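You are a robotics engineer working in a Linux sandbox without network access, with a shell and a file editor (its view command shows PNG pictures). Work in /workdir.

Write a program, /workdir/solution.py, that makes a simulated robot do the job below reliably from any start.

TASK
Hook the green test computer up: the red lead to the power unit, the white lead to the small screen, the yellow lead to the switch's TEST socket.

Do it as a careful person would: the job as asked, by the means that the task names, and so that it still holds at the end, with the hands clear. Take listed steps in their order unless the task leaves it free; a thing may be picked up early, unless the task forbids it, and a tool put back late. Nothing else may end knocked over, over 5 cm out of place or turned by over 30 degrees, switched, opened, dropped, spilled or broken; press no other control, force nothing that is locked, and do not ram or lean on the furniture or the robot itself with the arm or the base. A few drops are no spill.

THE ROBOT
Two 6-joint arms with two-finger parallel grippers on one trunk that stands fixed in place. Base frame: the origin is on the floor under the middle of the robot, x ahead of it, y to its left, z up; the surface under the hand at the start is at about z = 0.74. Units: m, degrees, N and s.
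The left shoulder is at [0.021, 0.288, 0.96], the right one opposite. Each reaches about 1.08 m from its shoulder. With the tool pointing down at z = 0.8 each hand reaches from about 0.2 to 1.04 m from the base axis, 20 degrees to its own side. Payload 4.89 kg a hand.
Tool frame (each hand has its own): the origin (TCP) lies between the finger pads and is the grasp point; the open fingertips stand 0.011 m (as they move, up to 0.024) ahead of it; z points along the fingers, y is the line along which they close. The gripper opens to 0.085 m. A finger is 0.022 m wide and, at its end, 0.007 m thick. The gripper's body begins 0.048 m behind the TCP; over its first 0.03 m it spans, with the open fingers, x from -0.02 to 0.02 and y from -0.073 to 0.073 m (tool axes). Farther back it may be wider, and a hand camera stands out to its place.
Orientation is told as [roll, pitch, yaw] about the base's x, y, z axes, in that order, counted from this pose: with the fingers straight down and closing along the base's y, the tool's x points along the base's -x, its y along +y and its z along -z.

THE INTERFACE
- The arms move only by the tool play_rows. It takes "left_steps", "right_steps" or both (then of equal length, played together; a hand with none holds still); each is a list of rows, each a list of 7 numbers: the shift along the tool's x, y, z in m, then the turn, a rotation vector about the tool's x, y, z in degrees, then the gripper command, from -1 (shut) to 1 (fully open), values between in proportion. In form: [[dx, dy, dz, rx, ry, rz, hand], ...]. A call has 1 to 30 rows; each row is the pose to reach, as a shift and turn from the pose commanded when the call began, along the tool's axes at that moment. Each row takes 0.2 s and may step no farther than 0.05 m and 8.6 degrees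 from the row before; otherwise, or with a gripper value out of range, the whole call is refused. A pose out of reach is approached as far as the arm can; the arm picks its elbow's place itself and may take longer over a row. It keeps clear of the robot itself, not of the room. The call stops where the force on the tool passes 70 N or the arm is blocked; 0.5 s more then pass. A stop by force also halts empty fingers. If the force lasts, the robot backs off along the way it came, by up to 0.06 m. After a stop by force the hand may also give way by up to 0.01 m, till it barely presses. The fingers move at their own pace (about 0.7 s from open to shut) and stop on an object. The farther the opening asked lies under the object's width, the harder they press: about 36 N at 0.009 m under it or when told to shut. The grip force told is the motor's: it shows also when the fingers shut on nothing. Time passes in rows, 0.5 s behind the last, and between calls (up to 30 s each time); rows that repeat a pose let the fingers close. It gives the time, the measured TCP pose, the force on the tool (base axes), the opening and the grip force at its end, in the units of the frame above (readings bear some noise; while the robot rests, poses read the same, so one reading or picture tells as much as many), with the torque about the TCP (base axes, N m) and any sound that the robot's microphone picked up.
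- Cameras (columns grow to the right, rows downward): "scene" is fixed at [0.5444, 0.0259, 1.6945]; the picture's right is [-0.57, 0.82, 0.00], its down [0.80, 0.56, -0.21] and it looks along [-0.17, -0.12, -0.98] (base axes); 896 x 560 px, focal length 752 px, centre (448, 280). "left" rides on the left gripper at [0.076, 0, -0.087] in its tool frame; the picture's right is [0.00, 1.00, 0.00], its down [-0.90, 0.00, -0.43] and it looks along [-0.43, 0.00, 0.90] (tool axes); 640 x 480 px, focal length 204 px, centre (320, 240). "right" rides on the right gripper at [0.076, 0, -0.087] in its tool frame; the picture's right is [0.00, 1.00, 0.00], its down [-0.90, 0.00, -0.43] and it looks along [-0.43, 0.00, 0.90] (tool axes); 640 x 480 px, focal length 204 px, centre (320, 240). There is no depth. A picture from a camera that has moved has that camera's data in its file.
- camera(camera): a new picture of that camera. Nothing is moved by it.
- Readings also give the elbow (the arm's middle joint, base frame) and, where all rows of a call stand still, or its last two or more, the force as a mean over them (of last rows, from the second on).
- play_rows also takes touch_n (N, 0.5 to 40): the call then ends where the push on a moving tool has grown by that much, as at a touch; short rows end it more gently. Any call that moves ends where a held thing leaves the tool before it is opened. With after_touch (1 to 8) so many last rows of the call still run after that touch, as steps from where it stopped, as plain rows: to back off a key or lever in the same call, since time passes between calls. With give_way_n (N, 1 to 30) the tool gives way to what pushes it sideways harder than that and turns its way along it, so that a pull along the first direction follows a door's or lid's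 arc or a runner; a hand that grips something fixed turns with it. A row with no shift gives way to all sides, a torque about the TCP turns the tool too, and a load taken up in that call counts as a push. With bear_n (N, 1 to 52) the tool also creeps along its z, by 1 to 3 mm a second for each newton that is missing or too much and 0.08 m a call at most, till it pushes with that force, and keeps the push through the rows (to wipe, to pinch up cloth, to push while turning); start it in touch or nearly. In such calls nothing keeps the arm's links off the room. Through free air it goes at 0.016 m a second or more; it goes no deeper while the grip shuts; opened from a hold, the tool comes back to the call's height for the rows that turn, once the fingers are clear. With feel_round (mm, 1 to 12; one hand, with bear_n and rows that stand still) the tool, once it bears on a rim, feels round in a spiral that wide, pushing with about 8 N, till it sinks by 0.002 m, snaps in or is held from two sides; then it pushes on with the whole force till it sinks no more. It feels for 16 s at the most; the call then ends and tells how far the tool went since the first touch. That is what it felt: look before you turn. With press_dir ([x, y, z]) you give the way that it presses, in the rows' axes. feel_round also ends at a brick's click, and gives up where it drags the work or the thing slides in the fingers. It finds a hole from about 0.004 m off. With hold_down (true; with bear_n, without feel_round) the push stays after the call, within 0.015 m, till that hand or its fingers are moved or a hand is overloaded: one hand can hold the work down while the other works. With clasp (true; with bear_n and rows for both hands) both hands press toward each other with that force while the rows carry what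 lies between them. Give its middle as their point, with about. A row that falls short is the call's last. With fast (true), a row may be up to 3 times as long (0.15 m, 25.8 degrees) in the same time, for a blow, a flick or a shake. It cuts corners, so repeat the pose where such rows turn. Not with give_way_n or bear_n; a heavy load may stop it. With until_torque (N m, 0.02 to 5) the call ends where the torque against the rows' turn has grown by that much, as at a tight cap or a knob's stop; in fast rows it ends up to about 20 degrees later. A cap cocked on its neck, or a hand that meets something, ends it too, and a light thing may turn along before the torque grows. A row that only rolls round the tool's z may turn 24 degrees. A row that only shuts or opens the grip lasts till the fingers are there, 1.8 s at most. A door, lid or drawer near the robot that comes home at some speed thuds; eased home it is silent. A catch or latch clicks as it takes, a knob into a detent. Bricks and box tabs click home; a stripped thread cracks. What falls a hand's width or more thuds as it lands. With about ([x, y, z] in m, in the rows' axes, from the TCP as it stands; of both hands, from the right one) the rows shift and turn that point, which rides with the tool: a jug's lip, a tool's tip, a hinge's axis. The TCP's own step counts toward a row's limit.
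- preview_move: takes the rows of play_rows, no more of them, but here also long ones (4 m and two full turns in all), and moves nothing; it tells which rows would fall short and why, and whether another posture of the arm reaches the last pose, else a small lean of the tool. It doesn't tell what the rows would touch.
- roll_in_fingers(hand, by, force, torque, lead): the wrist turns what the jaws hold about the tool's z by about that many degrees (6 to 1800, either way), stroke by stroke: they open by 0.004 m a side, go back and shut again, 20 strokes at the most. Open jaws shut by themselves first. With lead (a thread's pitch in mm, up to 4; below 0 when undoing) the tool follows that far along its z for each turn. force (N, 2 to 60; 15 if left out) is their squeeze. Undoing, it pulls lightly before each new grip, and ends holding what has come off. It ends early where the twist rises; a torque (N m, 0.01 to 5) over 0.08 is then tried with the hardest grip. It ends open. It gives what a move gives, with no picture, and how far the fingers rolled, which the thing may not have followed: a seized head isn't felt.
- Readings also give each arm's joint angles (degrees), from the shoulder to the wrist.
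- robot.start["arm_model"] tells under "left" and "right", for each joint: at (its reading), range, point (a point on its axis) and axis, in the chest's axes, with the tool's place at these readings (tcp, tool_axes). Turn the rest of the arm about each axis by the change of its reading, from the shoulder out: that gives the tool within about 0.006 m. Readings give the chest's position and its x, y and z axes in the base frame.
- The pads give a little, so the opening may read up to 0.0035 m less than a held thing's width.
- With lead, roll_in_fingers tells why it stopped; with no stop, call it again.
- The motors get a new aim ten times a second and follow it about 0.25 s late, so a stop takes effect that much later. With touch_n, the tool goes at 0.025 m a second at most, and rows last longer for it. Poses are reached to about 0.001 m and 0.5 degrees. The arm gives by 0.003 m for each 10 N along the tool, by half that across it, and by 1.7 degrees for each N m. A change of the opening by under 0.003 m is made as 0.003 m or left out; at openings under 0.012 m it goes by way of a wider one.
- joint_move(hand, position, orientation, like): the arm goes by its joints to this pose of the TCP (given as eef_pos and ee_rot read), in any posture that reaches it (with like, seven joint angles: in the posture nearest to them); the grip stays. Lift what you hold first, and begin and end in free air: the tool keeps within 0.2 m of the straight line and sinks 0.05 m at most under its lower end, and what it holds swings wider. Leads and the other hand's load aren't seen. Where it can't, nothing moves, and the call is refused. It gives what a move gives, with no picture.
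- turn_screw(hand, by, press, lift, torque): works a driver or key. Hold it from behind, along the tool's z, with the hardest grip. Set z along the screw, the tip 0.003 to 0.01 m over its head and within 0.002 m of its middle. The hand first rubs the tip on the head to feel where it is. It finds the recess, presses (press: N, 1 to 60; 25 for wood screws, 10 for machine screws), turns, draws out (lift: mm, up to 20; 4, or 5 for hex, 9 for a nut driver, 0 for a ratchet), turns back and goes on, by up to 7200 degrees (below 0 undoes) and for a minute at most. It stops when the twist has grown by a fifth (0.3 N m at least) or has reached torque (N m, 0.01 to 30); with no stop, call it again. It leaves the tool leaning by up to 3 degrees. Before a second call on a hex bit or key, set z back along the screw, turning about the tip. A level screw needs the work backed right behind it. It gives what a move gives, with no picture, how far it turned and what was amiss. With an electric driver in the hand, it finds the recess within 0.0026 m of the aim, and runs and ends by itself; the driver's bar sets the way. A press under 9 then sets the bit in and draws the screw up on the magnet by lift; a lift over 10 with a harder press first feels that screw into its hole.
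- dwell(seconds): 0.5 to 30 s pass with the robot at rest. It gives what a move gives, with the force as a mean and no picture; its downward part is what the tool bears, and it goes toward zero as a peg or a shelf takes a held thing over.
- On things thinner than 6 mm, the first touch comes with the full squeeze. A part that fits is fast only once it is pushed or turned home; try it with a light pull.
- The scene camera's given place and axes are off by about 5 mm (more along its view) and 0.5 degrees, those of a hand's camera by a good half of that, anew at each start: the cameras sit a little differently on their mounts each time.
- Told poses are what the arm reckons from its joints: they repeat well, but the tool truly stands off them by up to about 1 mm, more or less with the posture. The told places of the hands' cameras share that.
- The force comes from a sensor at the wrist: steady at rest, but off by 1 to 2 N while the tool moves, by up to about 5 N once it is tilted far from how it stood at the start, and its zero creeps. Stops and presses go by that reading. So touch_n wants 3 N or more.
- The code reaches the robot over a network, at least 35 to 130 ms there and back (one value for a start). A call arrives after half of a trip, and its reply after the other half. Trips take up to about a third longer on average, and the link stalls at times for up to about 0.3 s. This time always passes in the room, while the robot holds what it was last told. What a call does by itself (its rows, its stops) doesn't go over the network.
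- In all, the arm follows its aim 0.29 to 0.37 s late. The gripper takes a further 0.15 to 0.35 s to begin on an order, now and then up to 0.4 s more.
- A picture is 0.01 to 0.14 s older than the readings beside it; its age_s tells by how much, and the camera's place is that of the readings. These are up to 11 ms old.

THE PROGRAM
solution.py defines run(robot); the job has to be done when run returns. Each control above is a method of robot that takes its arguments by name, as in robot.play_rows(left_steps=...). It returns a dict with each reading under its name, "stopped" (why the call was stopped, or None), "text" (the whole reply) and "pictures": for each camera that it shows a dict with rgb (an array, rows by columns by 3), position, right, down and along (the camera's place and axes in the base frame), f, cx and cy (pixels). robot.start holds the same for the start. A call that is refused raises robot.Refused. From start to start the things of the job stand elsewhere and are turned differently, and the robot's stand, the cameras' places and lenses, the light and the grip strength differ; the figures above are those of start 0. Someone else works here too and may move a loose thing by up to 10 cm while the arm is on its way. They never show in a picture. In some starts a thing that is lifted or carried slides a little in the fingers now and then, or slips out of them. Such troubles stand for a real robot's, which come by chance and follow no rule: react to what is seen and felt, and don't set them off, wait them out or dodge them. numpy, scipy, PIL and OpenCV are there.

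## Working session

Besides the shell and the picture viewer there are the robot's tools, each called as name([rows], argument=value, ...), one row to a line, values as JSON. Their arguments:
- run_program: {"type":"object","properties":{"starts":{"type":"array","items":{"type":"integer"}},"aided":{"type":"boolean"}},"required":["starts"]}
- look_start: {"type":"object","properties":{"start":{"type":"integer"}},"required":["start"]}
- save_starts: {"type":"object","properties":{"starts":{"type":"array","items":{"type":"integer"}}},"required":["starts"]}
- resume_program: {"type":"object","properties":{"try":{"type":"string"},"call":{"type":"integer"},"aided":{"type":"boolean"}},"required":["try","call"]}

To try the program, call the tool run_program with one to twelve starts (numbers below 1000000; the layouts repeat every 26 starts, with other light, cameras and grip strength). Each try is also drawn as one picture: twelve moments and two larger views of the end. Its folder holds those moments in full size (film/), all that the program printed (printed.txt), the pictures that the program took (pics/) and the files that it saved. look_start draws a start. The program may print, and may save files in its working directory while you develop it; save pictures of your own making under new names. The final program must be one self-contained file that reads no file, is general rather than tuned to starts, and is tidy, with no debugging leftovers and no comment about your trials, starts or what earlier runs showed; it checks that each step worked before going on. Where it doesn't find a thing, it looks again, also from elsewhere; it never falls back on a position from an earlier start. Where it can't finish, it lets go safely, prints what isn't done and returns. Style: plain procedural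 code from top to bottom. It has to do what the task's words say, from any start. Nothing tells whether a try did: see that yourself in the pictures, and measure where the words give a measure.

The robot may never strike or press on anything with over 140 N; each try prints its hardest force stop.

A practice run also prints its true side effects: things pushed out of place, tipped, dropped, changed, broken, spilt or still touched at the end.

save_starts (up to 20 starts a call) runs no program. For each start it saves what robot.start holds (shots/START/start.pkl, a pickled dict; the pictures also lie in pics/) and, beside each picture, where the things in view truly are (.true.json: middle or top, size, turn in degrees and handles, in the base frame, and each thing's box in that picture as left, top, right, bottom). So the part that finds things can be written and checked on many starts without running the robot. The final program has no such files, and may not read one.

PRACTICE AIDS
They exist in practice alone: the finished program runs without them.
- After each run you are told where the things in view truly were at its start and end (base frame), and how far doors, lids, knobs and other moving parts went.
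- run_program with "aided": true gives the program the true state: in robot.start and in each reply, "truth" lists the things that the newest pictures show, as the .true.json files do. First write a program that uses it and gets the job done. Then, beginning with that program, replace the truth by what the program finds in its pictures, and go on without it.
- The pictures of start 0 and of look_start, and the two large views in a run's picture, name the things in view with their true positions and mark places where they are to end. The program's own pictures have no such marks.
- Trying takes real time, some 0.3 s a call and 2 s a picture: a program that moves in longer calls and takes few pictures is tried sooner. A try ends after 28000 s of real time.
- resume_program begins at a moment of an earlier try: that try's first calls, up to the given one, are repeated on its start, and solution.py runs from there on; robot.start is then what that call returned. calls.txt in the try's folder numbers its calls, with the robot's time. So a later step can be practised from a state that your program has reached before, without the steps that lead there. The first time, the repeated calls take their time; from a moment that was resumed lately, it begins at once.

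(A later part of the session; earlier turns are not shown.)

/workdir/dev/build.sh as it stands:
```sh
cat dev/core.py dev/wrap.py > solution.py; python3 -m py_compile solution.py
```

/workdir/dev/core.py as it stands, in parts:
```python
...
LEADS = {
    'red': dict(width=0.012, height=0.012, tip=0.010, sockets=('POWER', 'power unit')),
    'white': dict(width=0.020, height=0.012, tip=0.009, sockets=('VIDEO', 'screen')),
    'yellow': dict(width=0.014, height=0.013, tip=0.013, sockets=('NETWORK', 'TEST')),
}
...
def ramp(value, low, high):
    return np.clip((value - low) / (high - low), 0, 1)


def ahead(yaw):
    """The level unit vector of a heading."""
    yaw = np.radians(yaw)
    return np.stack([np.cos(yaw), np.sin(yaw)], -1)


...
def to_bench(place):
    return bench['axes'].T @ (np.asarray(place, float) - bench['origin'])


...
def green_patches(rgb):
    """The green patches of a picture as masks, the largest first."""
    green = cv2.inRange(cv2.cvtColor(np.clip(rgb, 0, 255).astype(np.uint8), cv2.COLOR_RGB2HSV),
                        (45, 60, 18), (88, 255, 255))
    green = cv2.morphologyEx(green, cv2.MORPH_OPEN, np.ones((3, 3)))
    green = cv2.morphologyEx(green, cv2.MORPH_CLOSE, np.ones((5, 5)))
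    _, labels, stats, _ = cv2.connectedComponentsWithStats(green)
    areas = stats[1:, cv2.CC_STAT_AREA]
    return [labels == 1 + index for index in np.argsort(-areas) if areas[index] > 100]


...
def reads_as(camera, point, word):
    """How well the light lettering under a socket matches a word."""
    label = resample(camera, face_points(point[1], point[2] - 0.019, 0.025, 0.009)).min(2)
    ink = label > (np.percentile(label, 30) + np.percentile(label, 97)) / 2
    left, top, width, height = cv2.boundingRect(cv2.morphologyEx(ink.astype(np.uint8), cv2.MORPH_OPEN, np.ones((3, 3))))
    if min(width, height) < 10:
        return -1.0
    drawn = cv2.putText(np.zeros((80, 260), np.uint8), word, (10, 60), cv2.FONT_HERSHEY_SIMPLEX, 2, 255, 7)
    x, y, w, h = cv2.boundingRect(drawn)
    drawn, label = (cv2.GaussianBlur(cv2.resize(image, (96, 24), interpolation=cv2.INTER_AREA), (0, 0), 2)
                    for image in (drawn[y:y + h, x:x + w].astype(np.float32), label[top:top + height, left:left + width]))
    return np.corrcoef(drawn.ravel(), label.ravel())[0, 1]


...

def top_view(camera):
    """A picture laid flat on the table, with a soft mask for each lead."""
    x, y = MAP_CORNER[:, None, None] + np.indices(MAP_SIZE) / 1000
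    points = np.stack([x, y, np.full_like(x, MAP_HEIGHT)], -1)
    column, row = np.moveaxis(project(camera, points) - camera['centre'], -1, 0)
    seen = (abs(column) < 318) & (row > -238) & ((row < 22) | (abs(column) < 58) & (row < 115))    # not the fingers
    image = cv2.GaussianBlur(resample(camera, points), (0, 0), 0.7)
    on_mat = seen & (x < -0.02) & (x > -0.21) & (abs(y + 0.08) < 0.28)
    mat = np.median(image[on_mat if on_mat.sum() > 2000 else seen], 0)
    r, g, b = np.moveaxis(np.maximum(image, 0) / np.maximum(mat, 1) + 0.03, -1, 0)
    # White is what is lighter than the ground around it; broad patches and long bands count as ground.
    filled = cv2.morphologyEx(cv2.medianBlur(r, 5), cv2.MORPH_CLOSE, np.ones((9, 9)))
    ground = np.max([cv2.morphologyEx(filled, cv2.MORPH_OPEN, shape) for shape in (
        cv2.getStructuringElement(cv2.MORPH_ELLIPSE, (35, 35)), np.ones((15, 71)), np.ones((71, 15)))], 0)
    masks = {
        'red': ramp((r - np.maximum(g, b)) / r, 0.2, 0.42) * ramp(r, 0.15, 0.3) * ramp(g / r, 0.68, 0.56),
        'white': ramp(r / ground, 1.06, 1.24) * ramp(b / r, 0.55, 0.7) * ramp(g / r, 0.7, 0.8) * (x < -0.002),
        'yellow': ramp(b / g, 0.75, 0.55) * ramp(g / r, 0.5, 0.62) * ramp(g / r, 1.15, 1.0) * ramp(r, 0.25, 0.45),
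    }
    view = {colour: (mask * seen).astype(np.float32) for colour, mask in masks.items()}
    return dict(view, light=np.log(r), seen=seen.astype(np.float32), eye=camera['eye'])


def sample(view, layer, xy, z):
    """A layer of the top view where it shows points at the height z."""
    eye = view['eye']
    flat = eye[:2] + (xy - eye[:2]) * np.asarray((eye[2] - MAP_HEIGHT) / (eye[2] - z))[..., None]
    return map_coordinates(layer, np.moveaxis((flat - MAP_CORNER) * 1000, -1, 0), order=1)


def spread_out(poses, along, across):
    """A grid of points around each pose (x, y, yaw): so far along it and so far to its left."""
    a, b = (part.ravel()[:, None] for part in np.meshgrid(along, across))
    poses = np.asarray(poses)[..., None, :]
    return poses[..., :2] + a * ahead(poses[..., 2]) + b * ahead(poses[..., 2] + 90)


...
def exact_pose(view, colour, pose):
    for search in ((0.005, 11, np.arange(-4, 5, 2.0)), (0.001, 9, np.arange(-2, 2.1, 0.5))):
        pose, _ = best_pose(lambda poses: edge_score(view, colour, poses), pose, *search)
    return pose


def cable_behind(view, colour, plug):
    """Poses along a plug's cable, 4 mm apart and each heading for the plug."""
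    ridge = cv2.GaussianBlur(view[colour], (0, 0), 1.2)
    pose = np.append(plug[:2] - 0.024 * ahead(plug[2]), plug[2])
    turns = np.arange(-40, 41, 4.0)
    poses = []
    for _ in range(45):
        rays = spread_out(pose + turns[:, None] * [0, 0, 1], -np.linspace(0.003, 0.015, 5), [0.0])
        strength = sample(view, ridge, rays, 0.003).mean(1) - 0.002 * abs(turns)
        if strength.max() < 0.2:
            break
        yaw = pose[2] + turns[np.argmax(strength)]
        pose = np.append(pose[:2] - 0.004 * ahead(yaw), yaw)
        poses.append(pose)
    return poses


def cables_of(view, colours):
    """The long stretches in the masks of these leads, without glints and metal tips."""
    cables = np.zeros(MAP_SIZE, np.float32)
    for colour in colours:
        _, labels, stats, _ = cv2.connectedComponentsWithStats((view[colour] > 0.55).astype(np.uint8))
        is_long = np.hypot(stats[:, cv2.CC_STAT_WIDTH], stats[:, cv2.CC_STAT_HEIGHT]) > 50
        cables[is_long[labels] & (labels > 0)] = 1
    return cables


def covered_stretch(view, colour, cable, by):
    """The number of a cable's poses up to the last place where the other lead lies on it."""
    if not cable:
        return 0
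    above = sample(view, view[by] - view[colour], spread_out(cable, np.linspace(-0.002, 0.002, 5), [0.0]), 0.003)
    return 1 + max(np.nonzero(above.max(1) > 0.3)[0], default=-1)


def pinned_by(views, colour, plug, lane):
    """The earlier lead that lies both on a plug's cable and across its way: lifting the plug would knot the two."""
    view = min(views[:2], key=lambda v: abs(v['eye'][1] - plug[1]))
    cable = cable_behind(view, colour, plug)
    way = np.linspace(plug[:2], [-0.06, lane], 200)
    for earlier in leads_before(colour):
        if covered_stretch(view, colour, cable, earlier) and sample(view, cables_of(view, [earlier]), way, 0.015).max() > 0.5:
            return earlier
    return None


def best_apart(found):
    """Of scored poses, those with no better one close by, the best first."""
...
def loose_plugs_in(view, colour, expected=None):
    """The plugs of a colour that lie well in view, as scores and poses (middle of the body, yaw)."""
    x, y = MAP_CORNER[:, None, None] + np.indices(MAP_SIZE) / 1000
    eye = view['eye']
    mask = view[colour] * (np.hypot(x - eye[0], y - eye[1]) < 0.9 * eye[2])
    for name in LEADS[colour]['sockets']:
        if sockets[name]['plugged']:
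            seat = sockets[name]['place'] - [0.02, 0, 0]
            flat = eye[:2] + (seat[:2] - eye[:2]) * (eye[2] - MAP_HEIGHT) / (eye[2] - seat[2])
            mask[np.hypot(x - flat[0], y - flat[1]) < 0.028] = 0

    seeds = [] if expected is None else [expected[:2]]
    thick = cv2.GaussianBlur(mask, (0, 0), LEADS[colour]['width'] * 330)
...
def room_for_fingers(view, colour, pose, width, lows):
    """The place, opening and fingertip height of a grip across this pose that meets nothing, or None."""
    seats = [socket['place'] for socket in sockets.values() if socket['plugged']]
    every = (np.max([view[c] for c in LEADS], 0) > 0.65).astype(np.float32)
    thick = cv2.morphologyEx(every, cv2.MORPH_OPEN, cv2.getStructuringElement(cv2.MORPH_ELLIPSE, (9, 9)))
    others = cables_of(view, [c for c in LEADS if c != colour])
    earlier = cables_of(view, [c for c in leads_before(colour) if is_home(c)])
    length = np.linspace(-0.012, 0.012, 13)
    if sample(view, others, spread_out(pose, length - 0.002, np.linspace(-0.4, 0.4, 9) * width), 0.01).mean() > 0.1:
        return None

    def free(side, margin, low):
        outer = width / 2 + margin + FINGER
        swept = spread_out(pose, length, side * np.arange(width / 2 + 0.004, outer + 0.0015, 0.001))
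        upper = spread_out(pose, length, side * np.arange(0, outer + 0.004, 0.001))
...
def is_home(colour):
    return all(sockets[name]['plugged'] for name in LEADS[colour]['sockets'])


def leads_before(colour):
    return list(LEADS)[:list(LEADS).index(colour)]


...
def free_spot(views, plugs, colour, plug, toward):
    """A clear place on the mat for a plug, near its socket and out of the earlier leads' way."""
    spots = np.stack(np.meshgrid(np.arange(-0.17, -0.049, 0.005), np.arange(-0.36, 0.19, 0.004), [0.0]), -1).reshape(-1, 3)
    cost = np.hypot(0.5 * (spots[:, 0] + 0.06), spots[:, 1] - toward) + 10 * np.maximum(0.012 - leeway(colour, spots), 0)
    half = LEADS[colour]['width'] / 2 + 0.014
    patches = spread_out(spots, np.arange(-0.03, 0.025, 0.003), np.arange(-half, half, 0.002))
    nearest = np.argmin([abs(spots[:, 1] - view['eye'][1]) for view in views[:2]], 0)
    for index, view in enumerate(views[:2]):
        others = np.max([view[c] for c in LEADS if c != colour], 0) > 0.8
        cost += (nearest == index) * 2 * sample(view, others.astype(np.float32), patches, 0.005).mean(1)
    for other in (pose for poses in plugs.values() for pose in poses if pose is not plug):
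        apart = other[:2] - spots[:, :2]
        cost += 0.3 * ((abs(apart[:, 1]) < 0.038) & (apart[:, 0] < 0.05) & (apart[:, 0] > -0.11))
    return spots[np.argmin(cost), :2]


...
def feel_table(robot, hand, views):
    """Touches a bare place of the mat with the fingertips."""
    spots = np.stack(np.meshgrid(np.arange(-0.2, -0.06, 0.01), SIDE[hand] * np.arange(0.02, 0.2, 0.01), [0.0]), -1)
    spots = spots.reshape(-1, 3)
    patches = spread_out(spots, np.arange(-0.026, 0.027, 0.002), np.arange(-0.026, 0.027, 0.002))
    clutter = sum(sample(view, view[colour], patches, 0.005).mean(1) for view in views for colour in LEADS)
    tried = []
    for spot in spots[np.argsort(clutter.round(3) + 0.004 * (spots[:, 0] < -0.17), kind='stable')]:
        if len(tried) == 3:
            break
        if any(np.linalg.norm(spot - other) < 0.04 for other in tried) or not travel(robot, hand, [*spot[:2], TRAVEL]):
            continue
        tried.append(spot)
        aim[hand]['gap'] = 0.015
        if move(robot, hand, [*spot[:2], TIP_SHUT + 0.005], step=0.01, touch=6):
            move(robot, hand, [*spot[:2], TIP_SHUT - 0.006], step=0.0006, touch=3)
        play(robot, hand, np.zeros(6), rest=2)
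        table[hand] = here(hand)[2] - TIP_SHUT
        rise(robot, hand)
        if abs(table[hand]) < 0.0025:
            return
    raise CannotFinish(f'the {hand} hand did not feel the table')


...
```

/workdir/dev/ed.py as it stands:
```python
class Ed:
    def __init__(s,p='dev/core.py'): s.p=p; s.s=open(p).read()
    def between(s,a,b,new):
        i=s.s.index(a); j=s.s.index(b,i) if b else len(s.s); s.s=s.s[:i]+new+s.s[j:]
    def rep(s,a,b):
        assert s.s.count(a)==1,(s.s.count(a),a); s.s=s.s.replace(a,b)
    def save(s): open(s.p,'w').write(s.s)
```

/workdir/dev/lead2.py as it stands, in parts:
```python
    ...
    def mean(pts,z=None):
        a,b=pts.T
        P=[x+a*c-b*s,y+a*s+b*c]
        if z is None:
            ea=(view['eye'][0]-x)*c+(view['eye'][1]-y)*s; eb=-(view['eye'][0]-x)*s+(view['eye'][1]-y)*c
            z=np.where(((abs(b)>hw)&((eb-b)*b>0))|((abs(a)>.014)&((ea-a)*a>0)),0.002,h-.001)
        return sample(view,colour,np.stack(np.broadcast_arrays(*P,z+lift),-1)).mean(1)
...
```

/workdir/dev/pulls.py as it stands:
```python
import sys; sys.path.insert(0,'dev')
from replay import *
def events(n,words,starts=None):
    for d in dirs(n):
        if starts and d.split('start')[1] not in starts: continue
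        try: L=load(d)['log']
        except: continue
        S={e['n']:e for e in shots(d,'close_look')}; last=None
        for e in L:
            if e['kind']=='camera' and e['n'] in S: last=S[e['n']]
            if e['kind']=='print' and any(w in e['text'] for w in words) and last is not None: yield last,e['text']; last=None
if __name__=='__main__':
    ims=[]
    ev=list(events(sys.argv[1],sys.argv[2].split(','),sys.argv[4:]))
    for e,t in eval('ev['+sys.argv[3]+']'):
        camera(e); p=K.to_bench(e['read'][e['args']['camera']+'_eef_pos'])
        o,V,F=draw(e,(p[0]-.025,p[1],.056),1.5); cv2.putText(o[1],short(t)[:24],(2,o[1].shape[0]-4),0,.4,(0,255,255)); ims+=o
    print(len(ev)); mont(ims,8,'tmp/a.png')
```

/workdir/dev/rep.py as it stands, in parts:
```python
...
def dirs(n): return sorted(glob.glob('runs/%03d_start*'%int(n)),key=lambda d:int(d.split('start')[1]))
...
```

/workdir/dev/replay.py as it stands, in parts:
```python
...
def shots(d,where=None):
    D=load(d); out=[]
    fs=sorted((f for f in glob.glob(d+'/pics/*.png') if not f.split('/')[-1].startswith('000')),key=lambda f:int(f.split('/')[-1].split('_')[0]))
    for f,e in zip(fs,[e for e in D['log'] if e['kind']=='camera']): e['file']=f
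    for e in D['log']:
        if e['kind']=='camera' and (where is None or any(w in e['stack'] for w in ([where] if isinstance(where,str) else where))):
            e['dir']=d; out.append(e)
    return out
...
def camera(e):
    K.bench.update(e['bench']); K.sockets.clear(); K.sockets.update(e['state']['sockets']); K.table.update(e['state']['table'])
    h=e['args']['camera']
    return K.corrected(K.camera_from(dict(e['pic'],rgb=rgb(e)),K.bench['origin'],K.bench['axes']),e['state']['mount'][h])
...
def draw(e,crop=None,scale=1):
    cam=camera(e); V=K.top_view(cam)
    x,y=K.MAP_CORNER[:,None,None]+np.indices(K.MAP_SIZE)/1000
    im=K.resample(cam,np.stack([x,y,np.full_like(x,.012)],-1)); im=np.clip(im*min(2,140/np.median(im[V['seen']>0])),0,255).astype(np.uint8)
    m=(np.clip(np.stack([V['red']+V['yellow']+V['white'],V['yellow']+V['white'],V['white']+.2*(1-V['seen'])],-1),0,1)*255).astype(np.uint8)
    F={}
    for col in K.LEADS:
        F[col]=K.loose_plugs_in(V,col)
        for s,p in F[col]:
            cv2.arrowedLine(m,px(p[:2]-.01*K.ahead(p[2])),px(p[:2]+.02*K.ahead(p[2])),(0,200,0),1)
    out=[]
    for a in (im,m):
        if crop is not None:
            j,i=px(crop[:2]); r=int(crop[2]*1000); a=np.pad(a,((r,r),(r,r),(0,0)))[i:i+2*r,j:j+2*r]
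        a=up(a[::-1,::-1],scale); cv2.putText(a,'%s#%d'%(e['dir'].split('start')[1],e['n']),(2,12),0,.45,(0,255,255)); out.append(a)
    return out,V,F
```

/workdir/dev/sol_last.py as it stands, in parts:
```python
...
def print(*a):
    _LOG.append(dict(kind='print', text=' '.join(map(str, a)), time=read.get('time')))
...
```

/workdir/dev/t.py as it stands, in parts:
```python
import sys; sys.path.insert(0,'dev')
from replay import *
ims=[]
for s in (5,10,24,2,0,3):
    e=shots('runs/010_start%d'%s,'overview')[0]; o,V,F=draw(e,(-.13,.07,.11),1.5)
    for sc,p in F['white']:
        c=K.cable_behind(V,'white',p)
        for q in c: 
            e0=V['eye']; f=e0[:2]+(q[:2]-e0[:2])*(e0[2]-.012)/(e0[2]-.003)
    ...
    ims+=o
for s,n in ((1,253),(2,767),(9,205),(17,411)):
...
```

View /workdir/tmp/a.png

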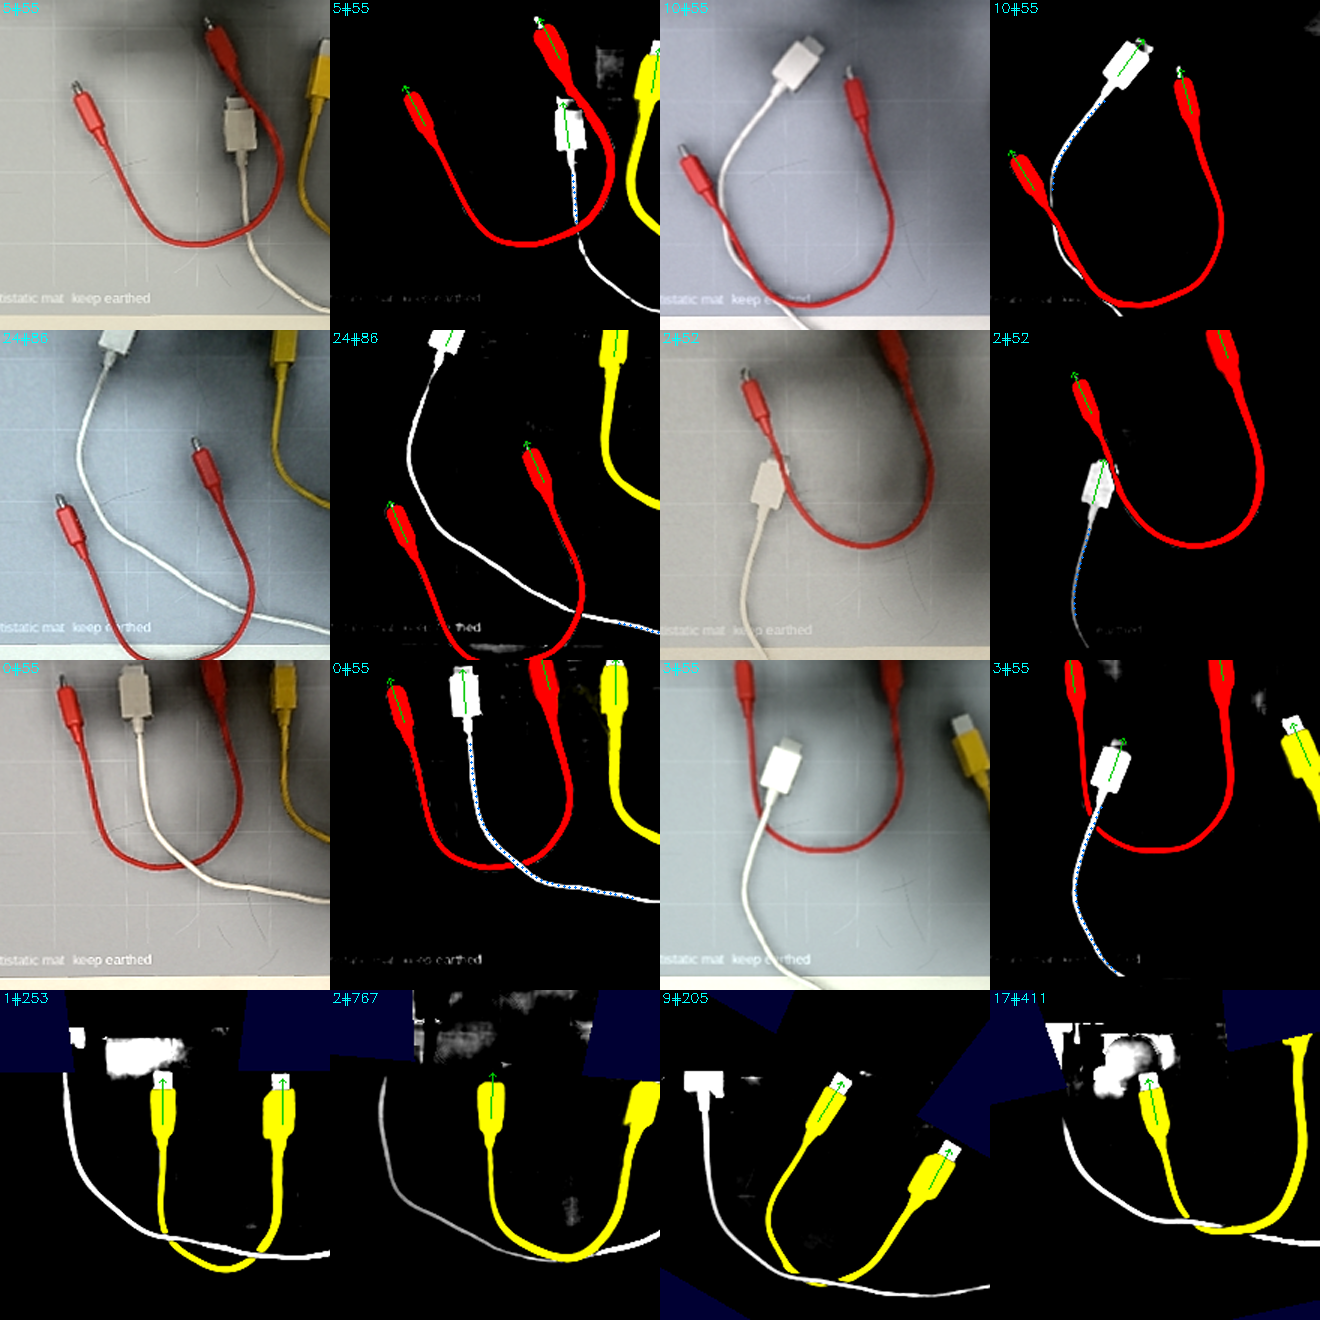

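```bash
cd /workdir && python3 - <<'E'
import sys; sys.path.insert(0,'dev')
from ed import Ed
e=Ed()
e.between("    # White is what is lighter","def sample(view",'''    red = ramp((r - np.maximum(g, b)) / r, 0.2, 0.42) * ramp(r, 0.15, 0.3) * ramp(g / r, 0.68, 0.56)
    yellow = ramp(b / g, 0.75, 0.55) * ramp(g / r, 0.5, 0.62) * ramp(g / r, 1.15, 1.0) * ramp(r, 0.25, 0.45)
    # White is what is lighter than the ground around it: a thin line for the cable, a patch for a plug.
    pale = ramp(b / r, 0.55, 0.7) * ramp(g / r, 0.7, 0.8) * (x < -0.002)
    filled = cv2.morphologyEx(cv2.medianBlur(r, 5), cv2.MORPH_CLOSE, np.ones((9, 9)))
    ground = np.max([opened(filled, shape) for shape in (disc(35), np.ones((15, 71)), np.ones((71, 15)))], 0)
    near_ground = np.maximum(opened(r, disc(11)), opened(filled, disc(15)))
    layers = dict(red=red, yellow=yellow, white=pale * ramp(opened(r, disc(3)) / near_ground, 1.04, 1.14),
                  patch=pale * ramp(r / ground, 1.06, 1.24), seen=1)
    view = {name: (layer * seen).astype(np.float32) for name, layer in layers.items()}
    return dict(view, light=np.log(r), eye=camera['eye'])


''')
e.rep('''def top_view(camera):''','''def disc(size):
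    return cv2.getStructuringElement(cv2.MORPH_ELLIPSE, (size, size))


def opened(image, shape):
    """The image without the light features that this shape doesn't fit into."""
    return cv2.morphologyEx(image, cv2.MORPH_OPEN, shape)


def top_view(camera):''')
e.between("def cable_behind(","def cables_of(",'''def cable_behind(view, colour, plug):
    """Poses along a plug's cable, also where it runs under others; 4 mm apart and each heading for the plug."""
    own = cv2.GaussianBlur(view[colour], (0, 0), 1.2)
    guide = np.maximum(own, 0.5 * np.max([view[c] for c in LEADS if c != colour], 0))
    pose = np.append(plug[:2] - 0.024 * ahead(plug[2]), plug[2])
    turns = np.arange(-40, 41, 4.0)
    poses, blind = [], 0
    while len(poses) < 55 and blind < 9:
        rays = spread_out(pose + turns[:, None] * [0, 0, 1], -np.linspace(0.003, 0.018, 6), [0.0])
        strength = sample(view, guide, rays, 0.003).mean(1) - 0.003 * abs(turns)
        if strength.max() < 0.15:
            break
        yaw = pose[2] + turns[np.argmax(strength)]
        pose = np.append(pose[:2] - 0.004 * ahead(yaw), yaw)
        poses.append(pose)
        blind = 0 if sample(view, own, pose[None, :2], 0.003)[0] > 0.2 else blind + 1
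    return poses


''')
e.rep("mask = view[colour] * (np.hypot","mask = view['patch' if colour == 'white' else colour] * (np.hypot")
e.rep('''    every = (np.max([view[c] for c in LEADS], 0) > 0.65).astype(np.float32)
    thick = cv2.morphologyEx(every, cv2.MORPH_OPEN, cv2.getStructuringElement(cv2.MORPH_ELLIPSE, (9, 9)))
''','''    thick = opened(((view['red'] + view['yellow'] + view['patch']) > 0.75).astype(np.float32), disc(9))
    every = np.maximum(thick, cables_of(view, LEADS))
''')
e.rep("others = np.max([view[c] for c in LEADS if c != colour], 0) > 0.8\n        cost += (nearest == index) * 2 * sample(view, others.astype(np.float32), patches","others = cables_of(view, [c for c in LEADS if c != colour])\n        cost += (nearest == index) * 2 * sample(view, others, patches")
e.rep("for view in views for colour in LEADS)\n    tried","for view in views for colour in (*LEADS, 'patch'))\n    tried")
e.rep('''        if covered_stretch(view, colour, cable, earlier) and sample(view, cables_of(view, [earlier]), way, 0.015).max() > 0.5:
            return earlier''','''        crossed = sample(view, cables_of(view, [earlier]), way, 0.015).max() > 0.5
        if covered_stretch(view, colour, cable, earlier) and (crossed or not is_home(earlier)):
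            return earlier''')
e.rep("green = cv2.morphologyEx(green, cv2.MORPH_OPEN, np.ones((3, 3)))\n    green = cv2.morphologyEx(green, cv2.MORPH_CLOSE","green = cv2.morphologyEx(opened(green, np.ones((3, 3))), cv2.MORPH_CLOSE")
e.rep("cv2.morphologyEx(ink.astype(np.uint8), cv2.MORPH_OPEN, np.ones((3, 3)))","opened(ink.astype(np.uint8), np.ones((3, 3)))")
e.save()
e=Ed('dev/replay.py')
e.rep("V['white']+.2*(1-V['seen'])","V['white']+.2*(1-V['seen'])+.6*V['patch']")
e.save()
E
python3 dev/t.py
```

```text
(no output)
```

View /workdir/tmp/a.png

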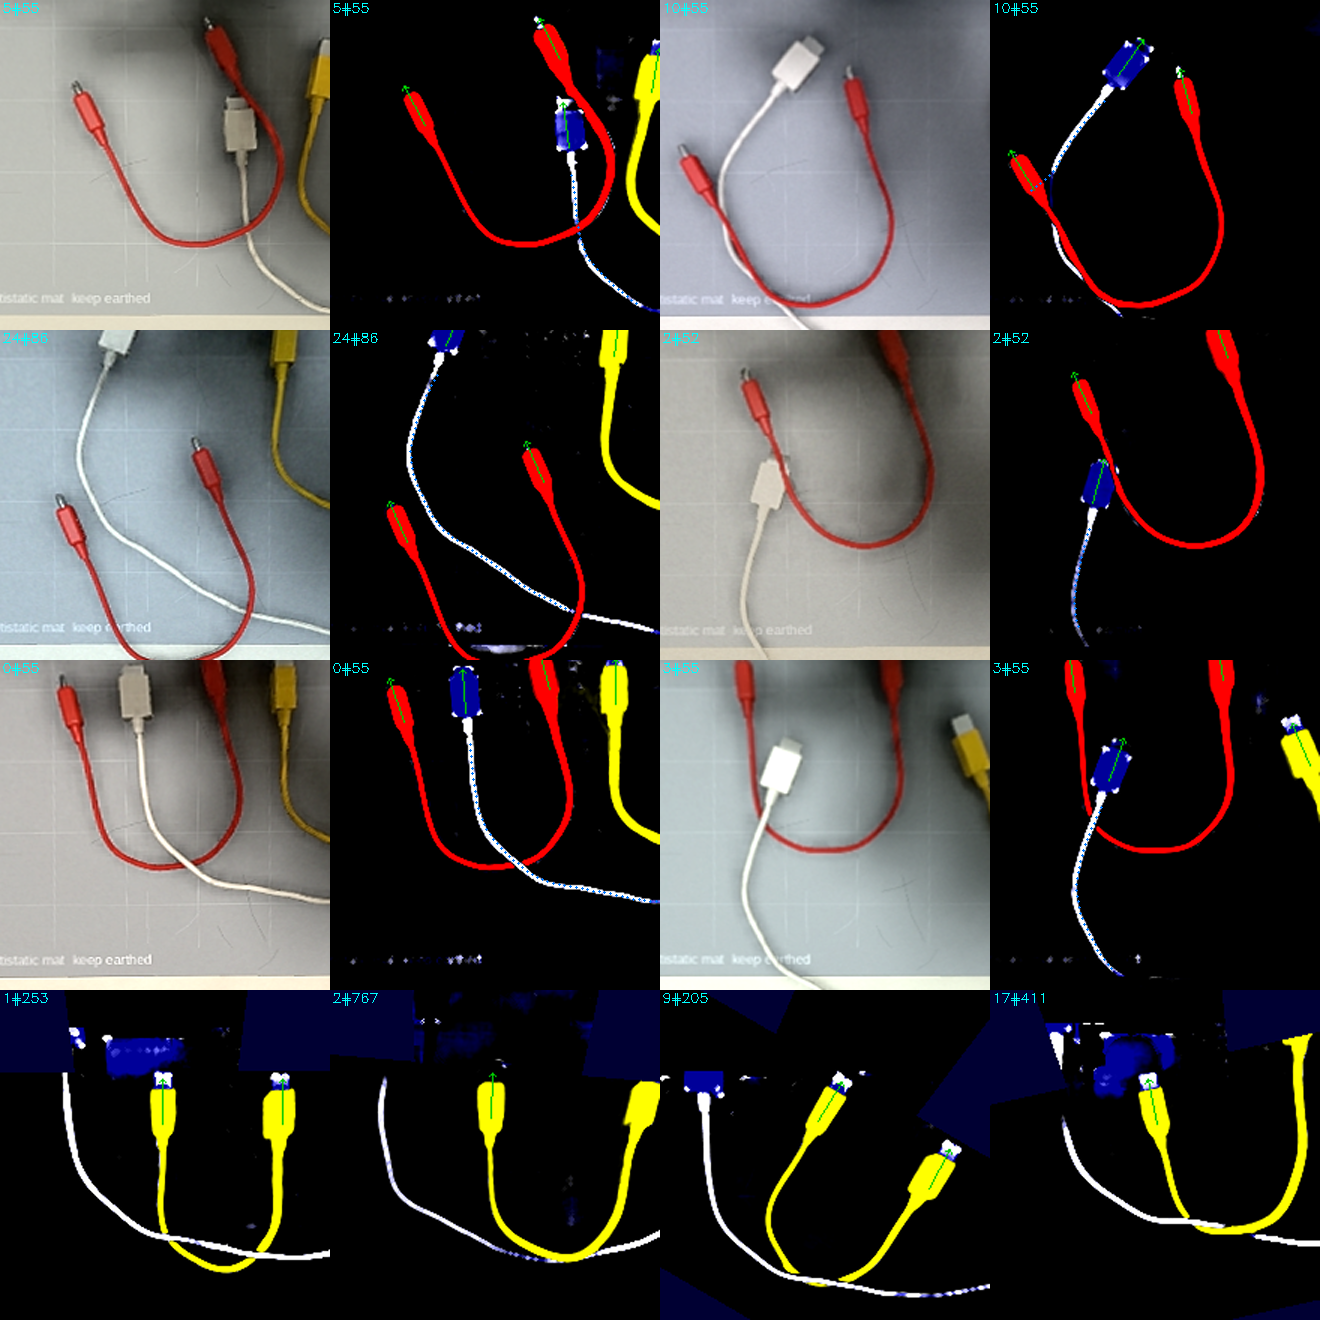

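```bash
cd /workdir && python3 - <<'E'
import sys; sys.path.insert(0,'dev')
from ed import Ed
e=Ed()
e.rep("    filled = cv2.morphologyEx(cv2.medianBlur(r, 5)","    plain = r * np.clip(1 - 0.5 * (red + yellow), 0.5, 1)\n    filled = cv2.morphologyEx(cv2.medianBlur(plain, 5)")
e.rep("np.maximum(opened(r, disc(11)), opened(filled, disc(15)))","np.maximum(opened(plain, disc(11)), opened(filled, disc(15)))")
e.rep("ramp(opened(r, disc(3)) / near_ground","ramp(opened(plain, disc(3)) / near_ground")
e.rep("ramp(r / ground, 1.06","ramp(plain / ground, 1.06")
e.rep("len(poses) < 55","len(poses) < 60")
e.rep("0.5 * np.max([view[c] for c in LEADS if c != colour], 0))\n    pose","0.35 * np.max([view[c] for c in LEADS if c != colour], 0))\n    pose")
e.save()
E
cat > dev/t2.py <<'E'
import sys; sys.path.insert(0,'dev')
from replay import *
for d in dirs(10):
    S=shots(d,'overview')[:2]; V=[K.top_view(camera(e)) for e in S]; out=[]
    for col in ('white','yellow'):
        for s,t in K.best_apart(K.loose_plugs_in(V[0],col)+K.loose_plugs_in(V[1],col)):
            v=min(V,key=lambda v:abs(v['eye'][1]-t[1])); c=K.cable_behind(v,col,t)
            out.append('%s@%.0f(%.2f,%d)%s'%(col[0],t[1]*1000,s,len(c),''.join(' <%s%d'%(by[0],K.covered_stretch(v,col,c,by)) for by in K.leads_before(col) if K.covered_stretch(v,col,c,by))))
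    print(d[9:],*out)
from pulls import events
n=0;r=[]
for e,t in events(10,['Pulling the yellow']):
    V=K.top_view(camera(e)); p=K.to_bench(e['read'][e['args']['camera']+'_eef_pos'])
    F=[q for s,q in K.loose_plugs_in(V,'yellow',p) if np.linalg.norm(q[:2]-p[:2])<.025]; q=K.exact_pose(V,'yellow',F[0])
    g=K.room_for_fingers(V,'yellow',np.append(q[:2]-.002*K.ahead(q[2]),q[2]),.014,[.0008,.0046])
    if not g: r.append('%s#%d %s'%(e['dir'][14:],e['n'],(q*[1000,1000,1]).round()))
print(*r)
E
python3 dev/t2.py
```

```text
start0 w@90(0.99,52) w@-199(0.97,60) y@-96(0.99,60) y@-9(0.98,60)
start1 w@-306(0.99,60) w@-19(0.99,60) y@27(0.97,60) y@-57(0.96,60)
start2 w@-170(0.99,1) w@108(0.95,18) y@-91(0.99,60) y@-175(0.89,60)
start3 w@-173(1.00,4) w@96(0.99,31) y@-110(0.98,60) y@-31(0.97,60)
start5 w@-268(0.99,38) w@21(0.94,27) <r11 y@-36(0.94,60) y@-122(0.91,60)
start9 w@-18(1.00,60) w@-305(0.99,60) y@-147(0.99,60) y@-73(0.98,60)
start10 w@-153(1.00,0) w@89(0.98,25) <r25 y@-78(0.99,60) y@-157(0.98,60)
start15 w@91(0.99,60) <r33 w@-197(0.99,60) y@37(0.98,60) <r21 y@-45(0.97,60) <r32
start16 w@92(0.99,60) <r20 w@-197(0.98,60) y@-158(0.93,60) <w36 y@-73(0.93,60) <w16
start17 w@-86(0.99,60) y@24(0.99,60) y@-57(0.97,60)
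start20 w@-174(1.00,28) w@99(0.98,60) <r42 y@-120(0.97,60) y@-40(0.97,60)
start24 w@-165(0.99,24) w@98(0.98,60) <r58 y@-96(0.99,60) y@-11(0.97,60)
0#364 [-97. -29.  44.] 0#382 [-117.  -38.   54.] 9#205 [-27. -75. -30.] 10#230 [-23. -79. -23.] 17#105 [-99.  15.  58.]
```

```bash
cd /workdir && sh dev/build.sh
```

```text
(no output)
```

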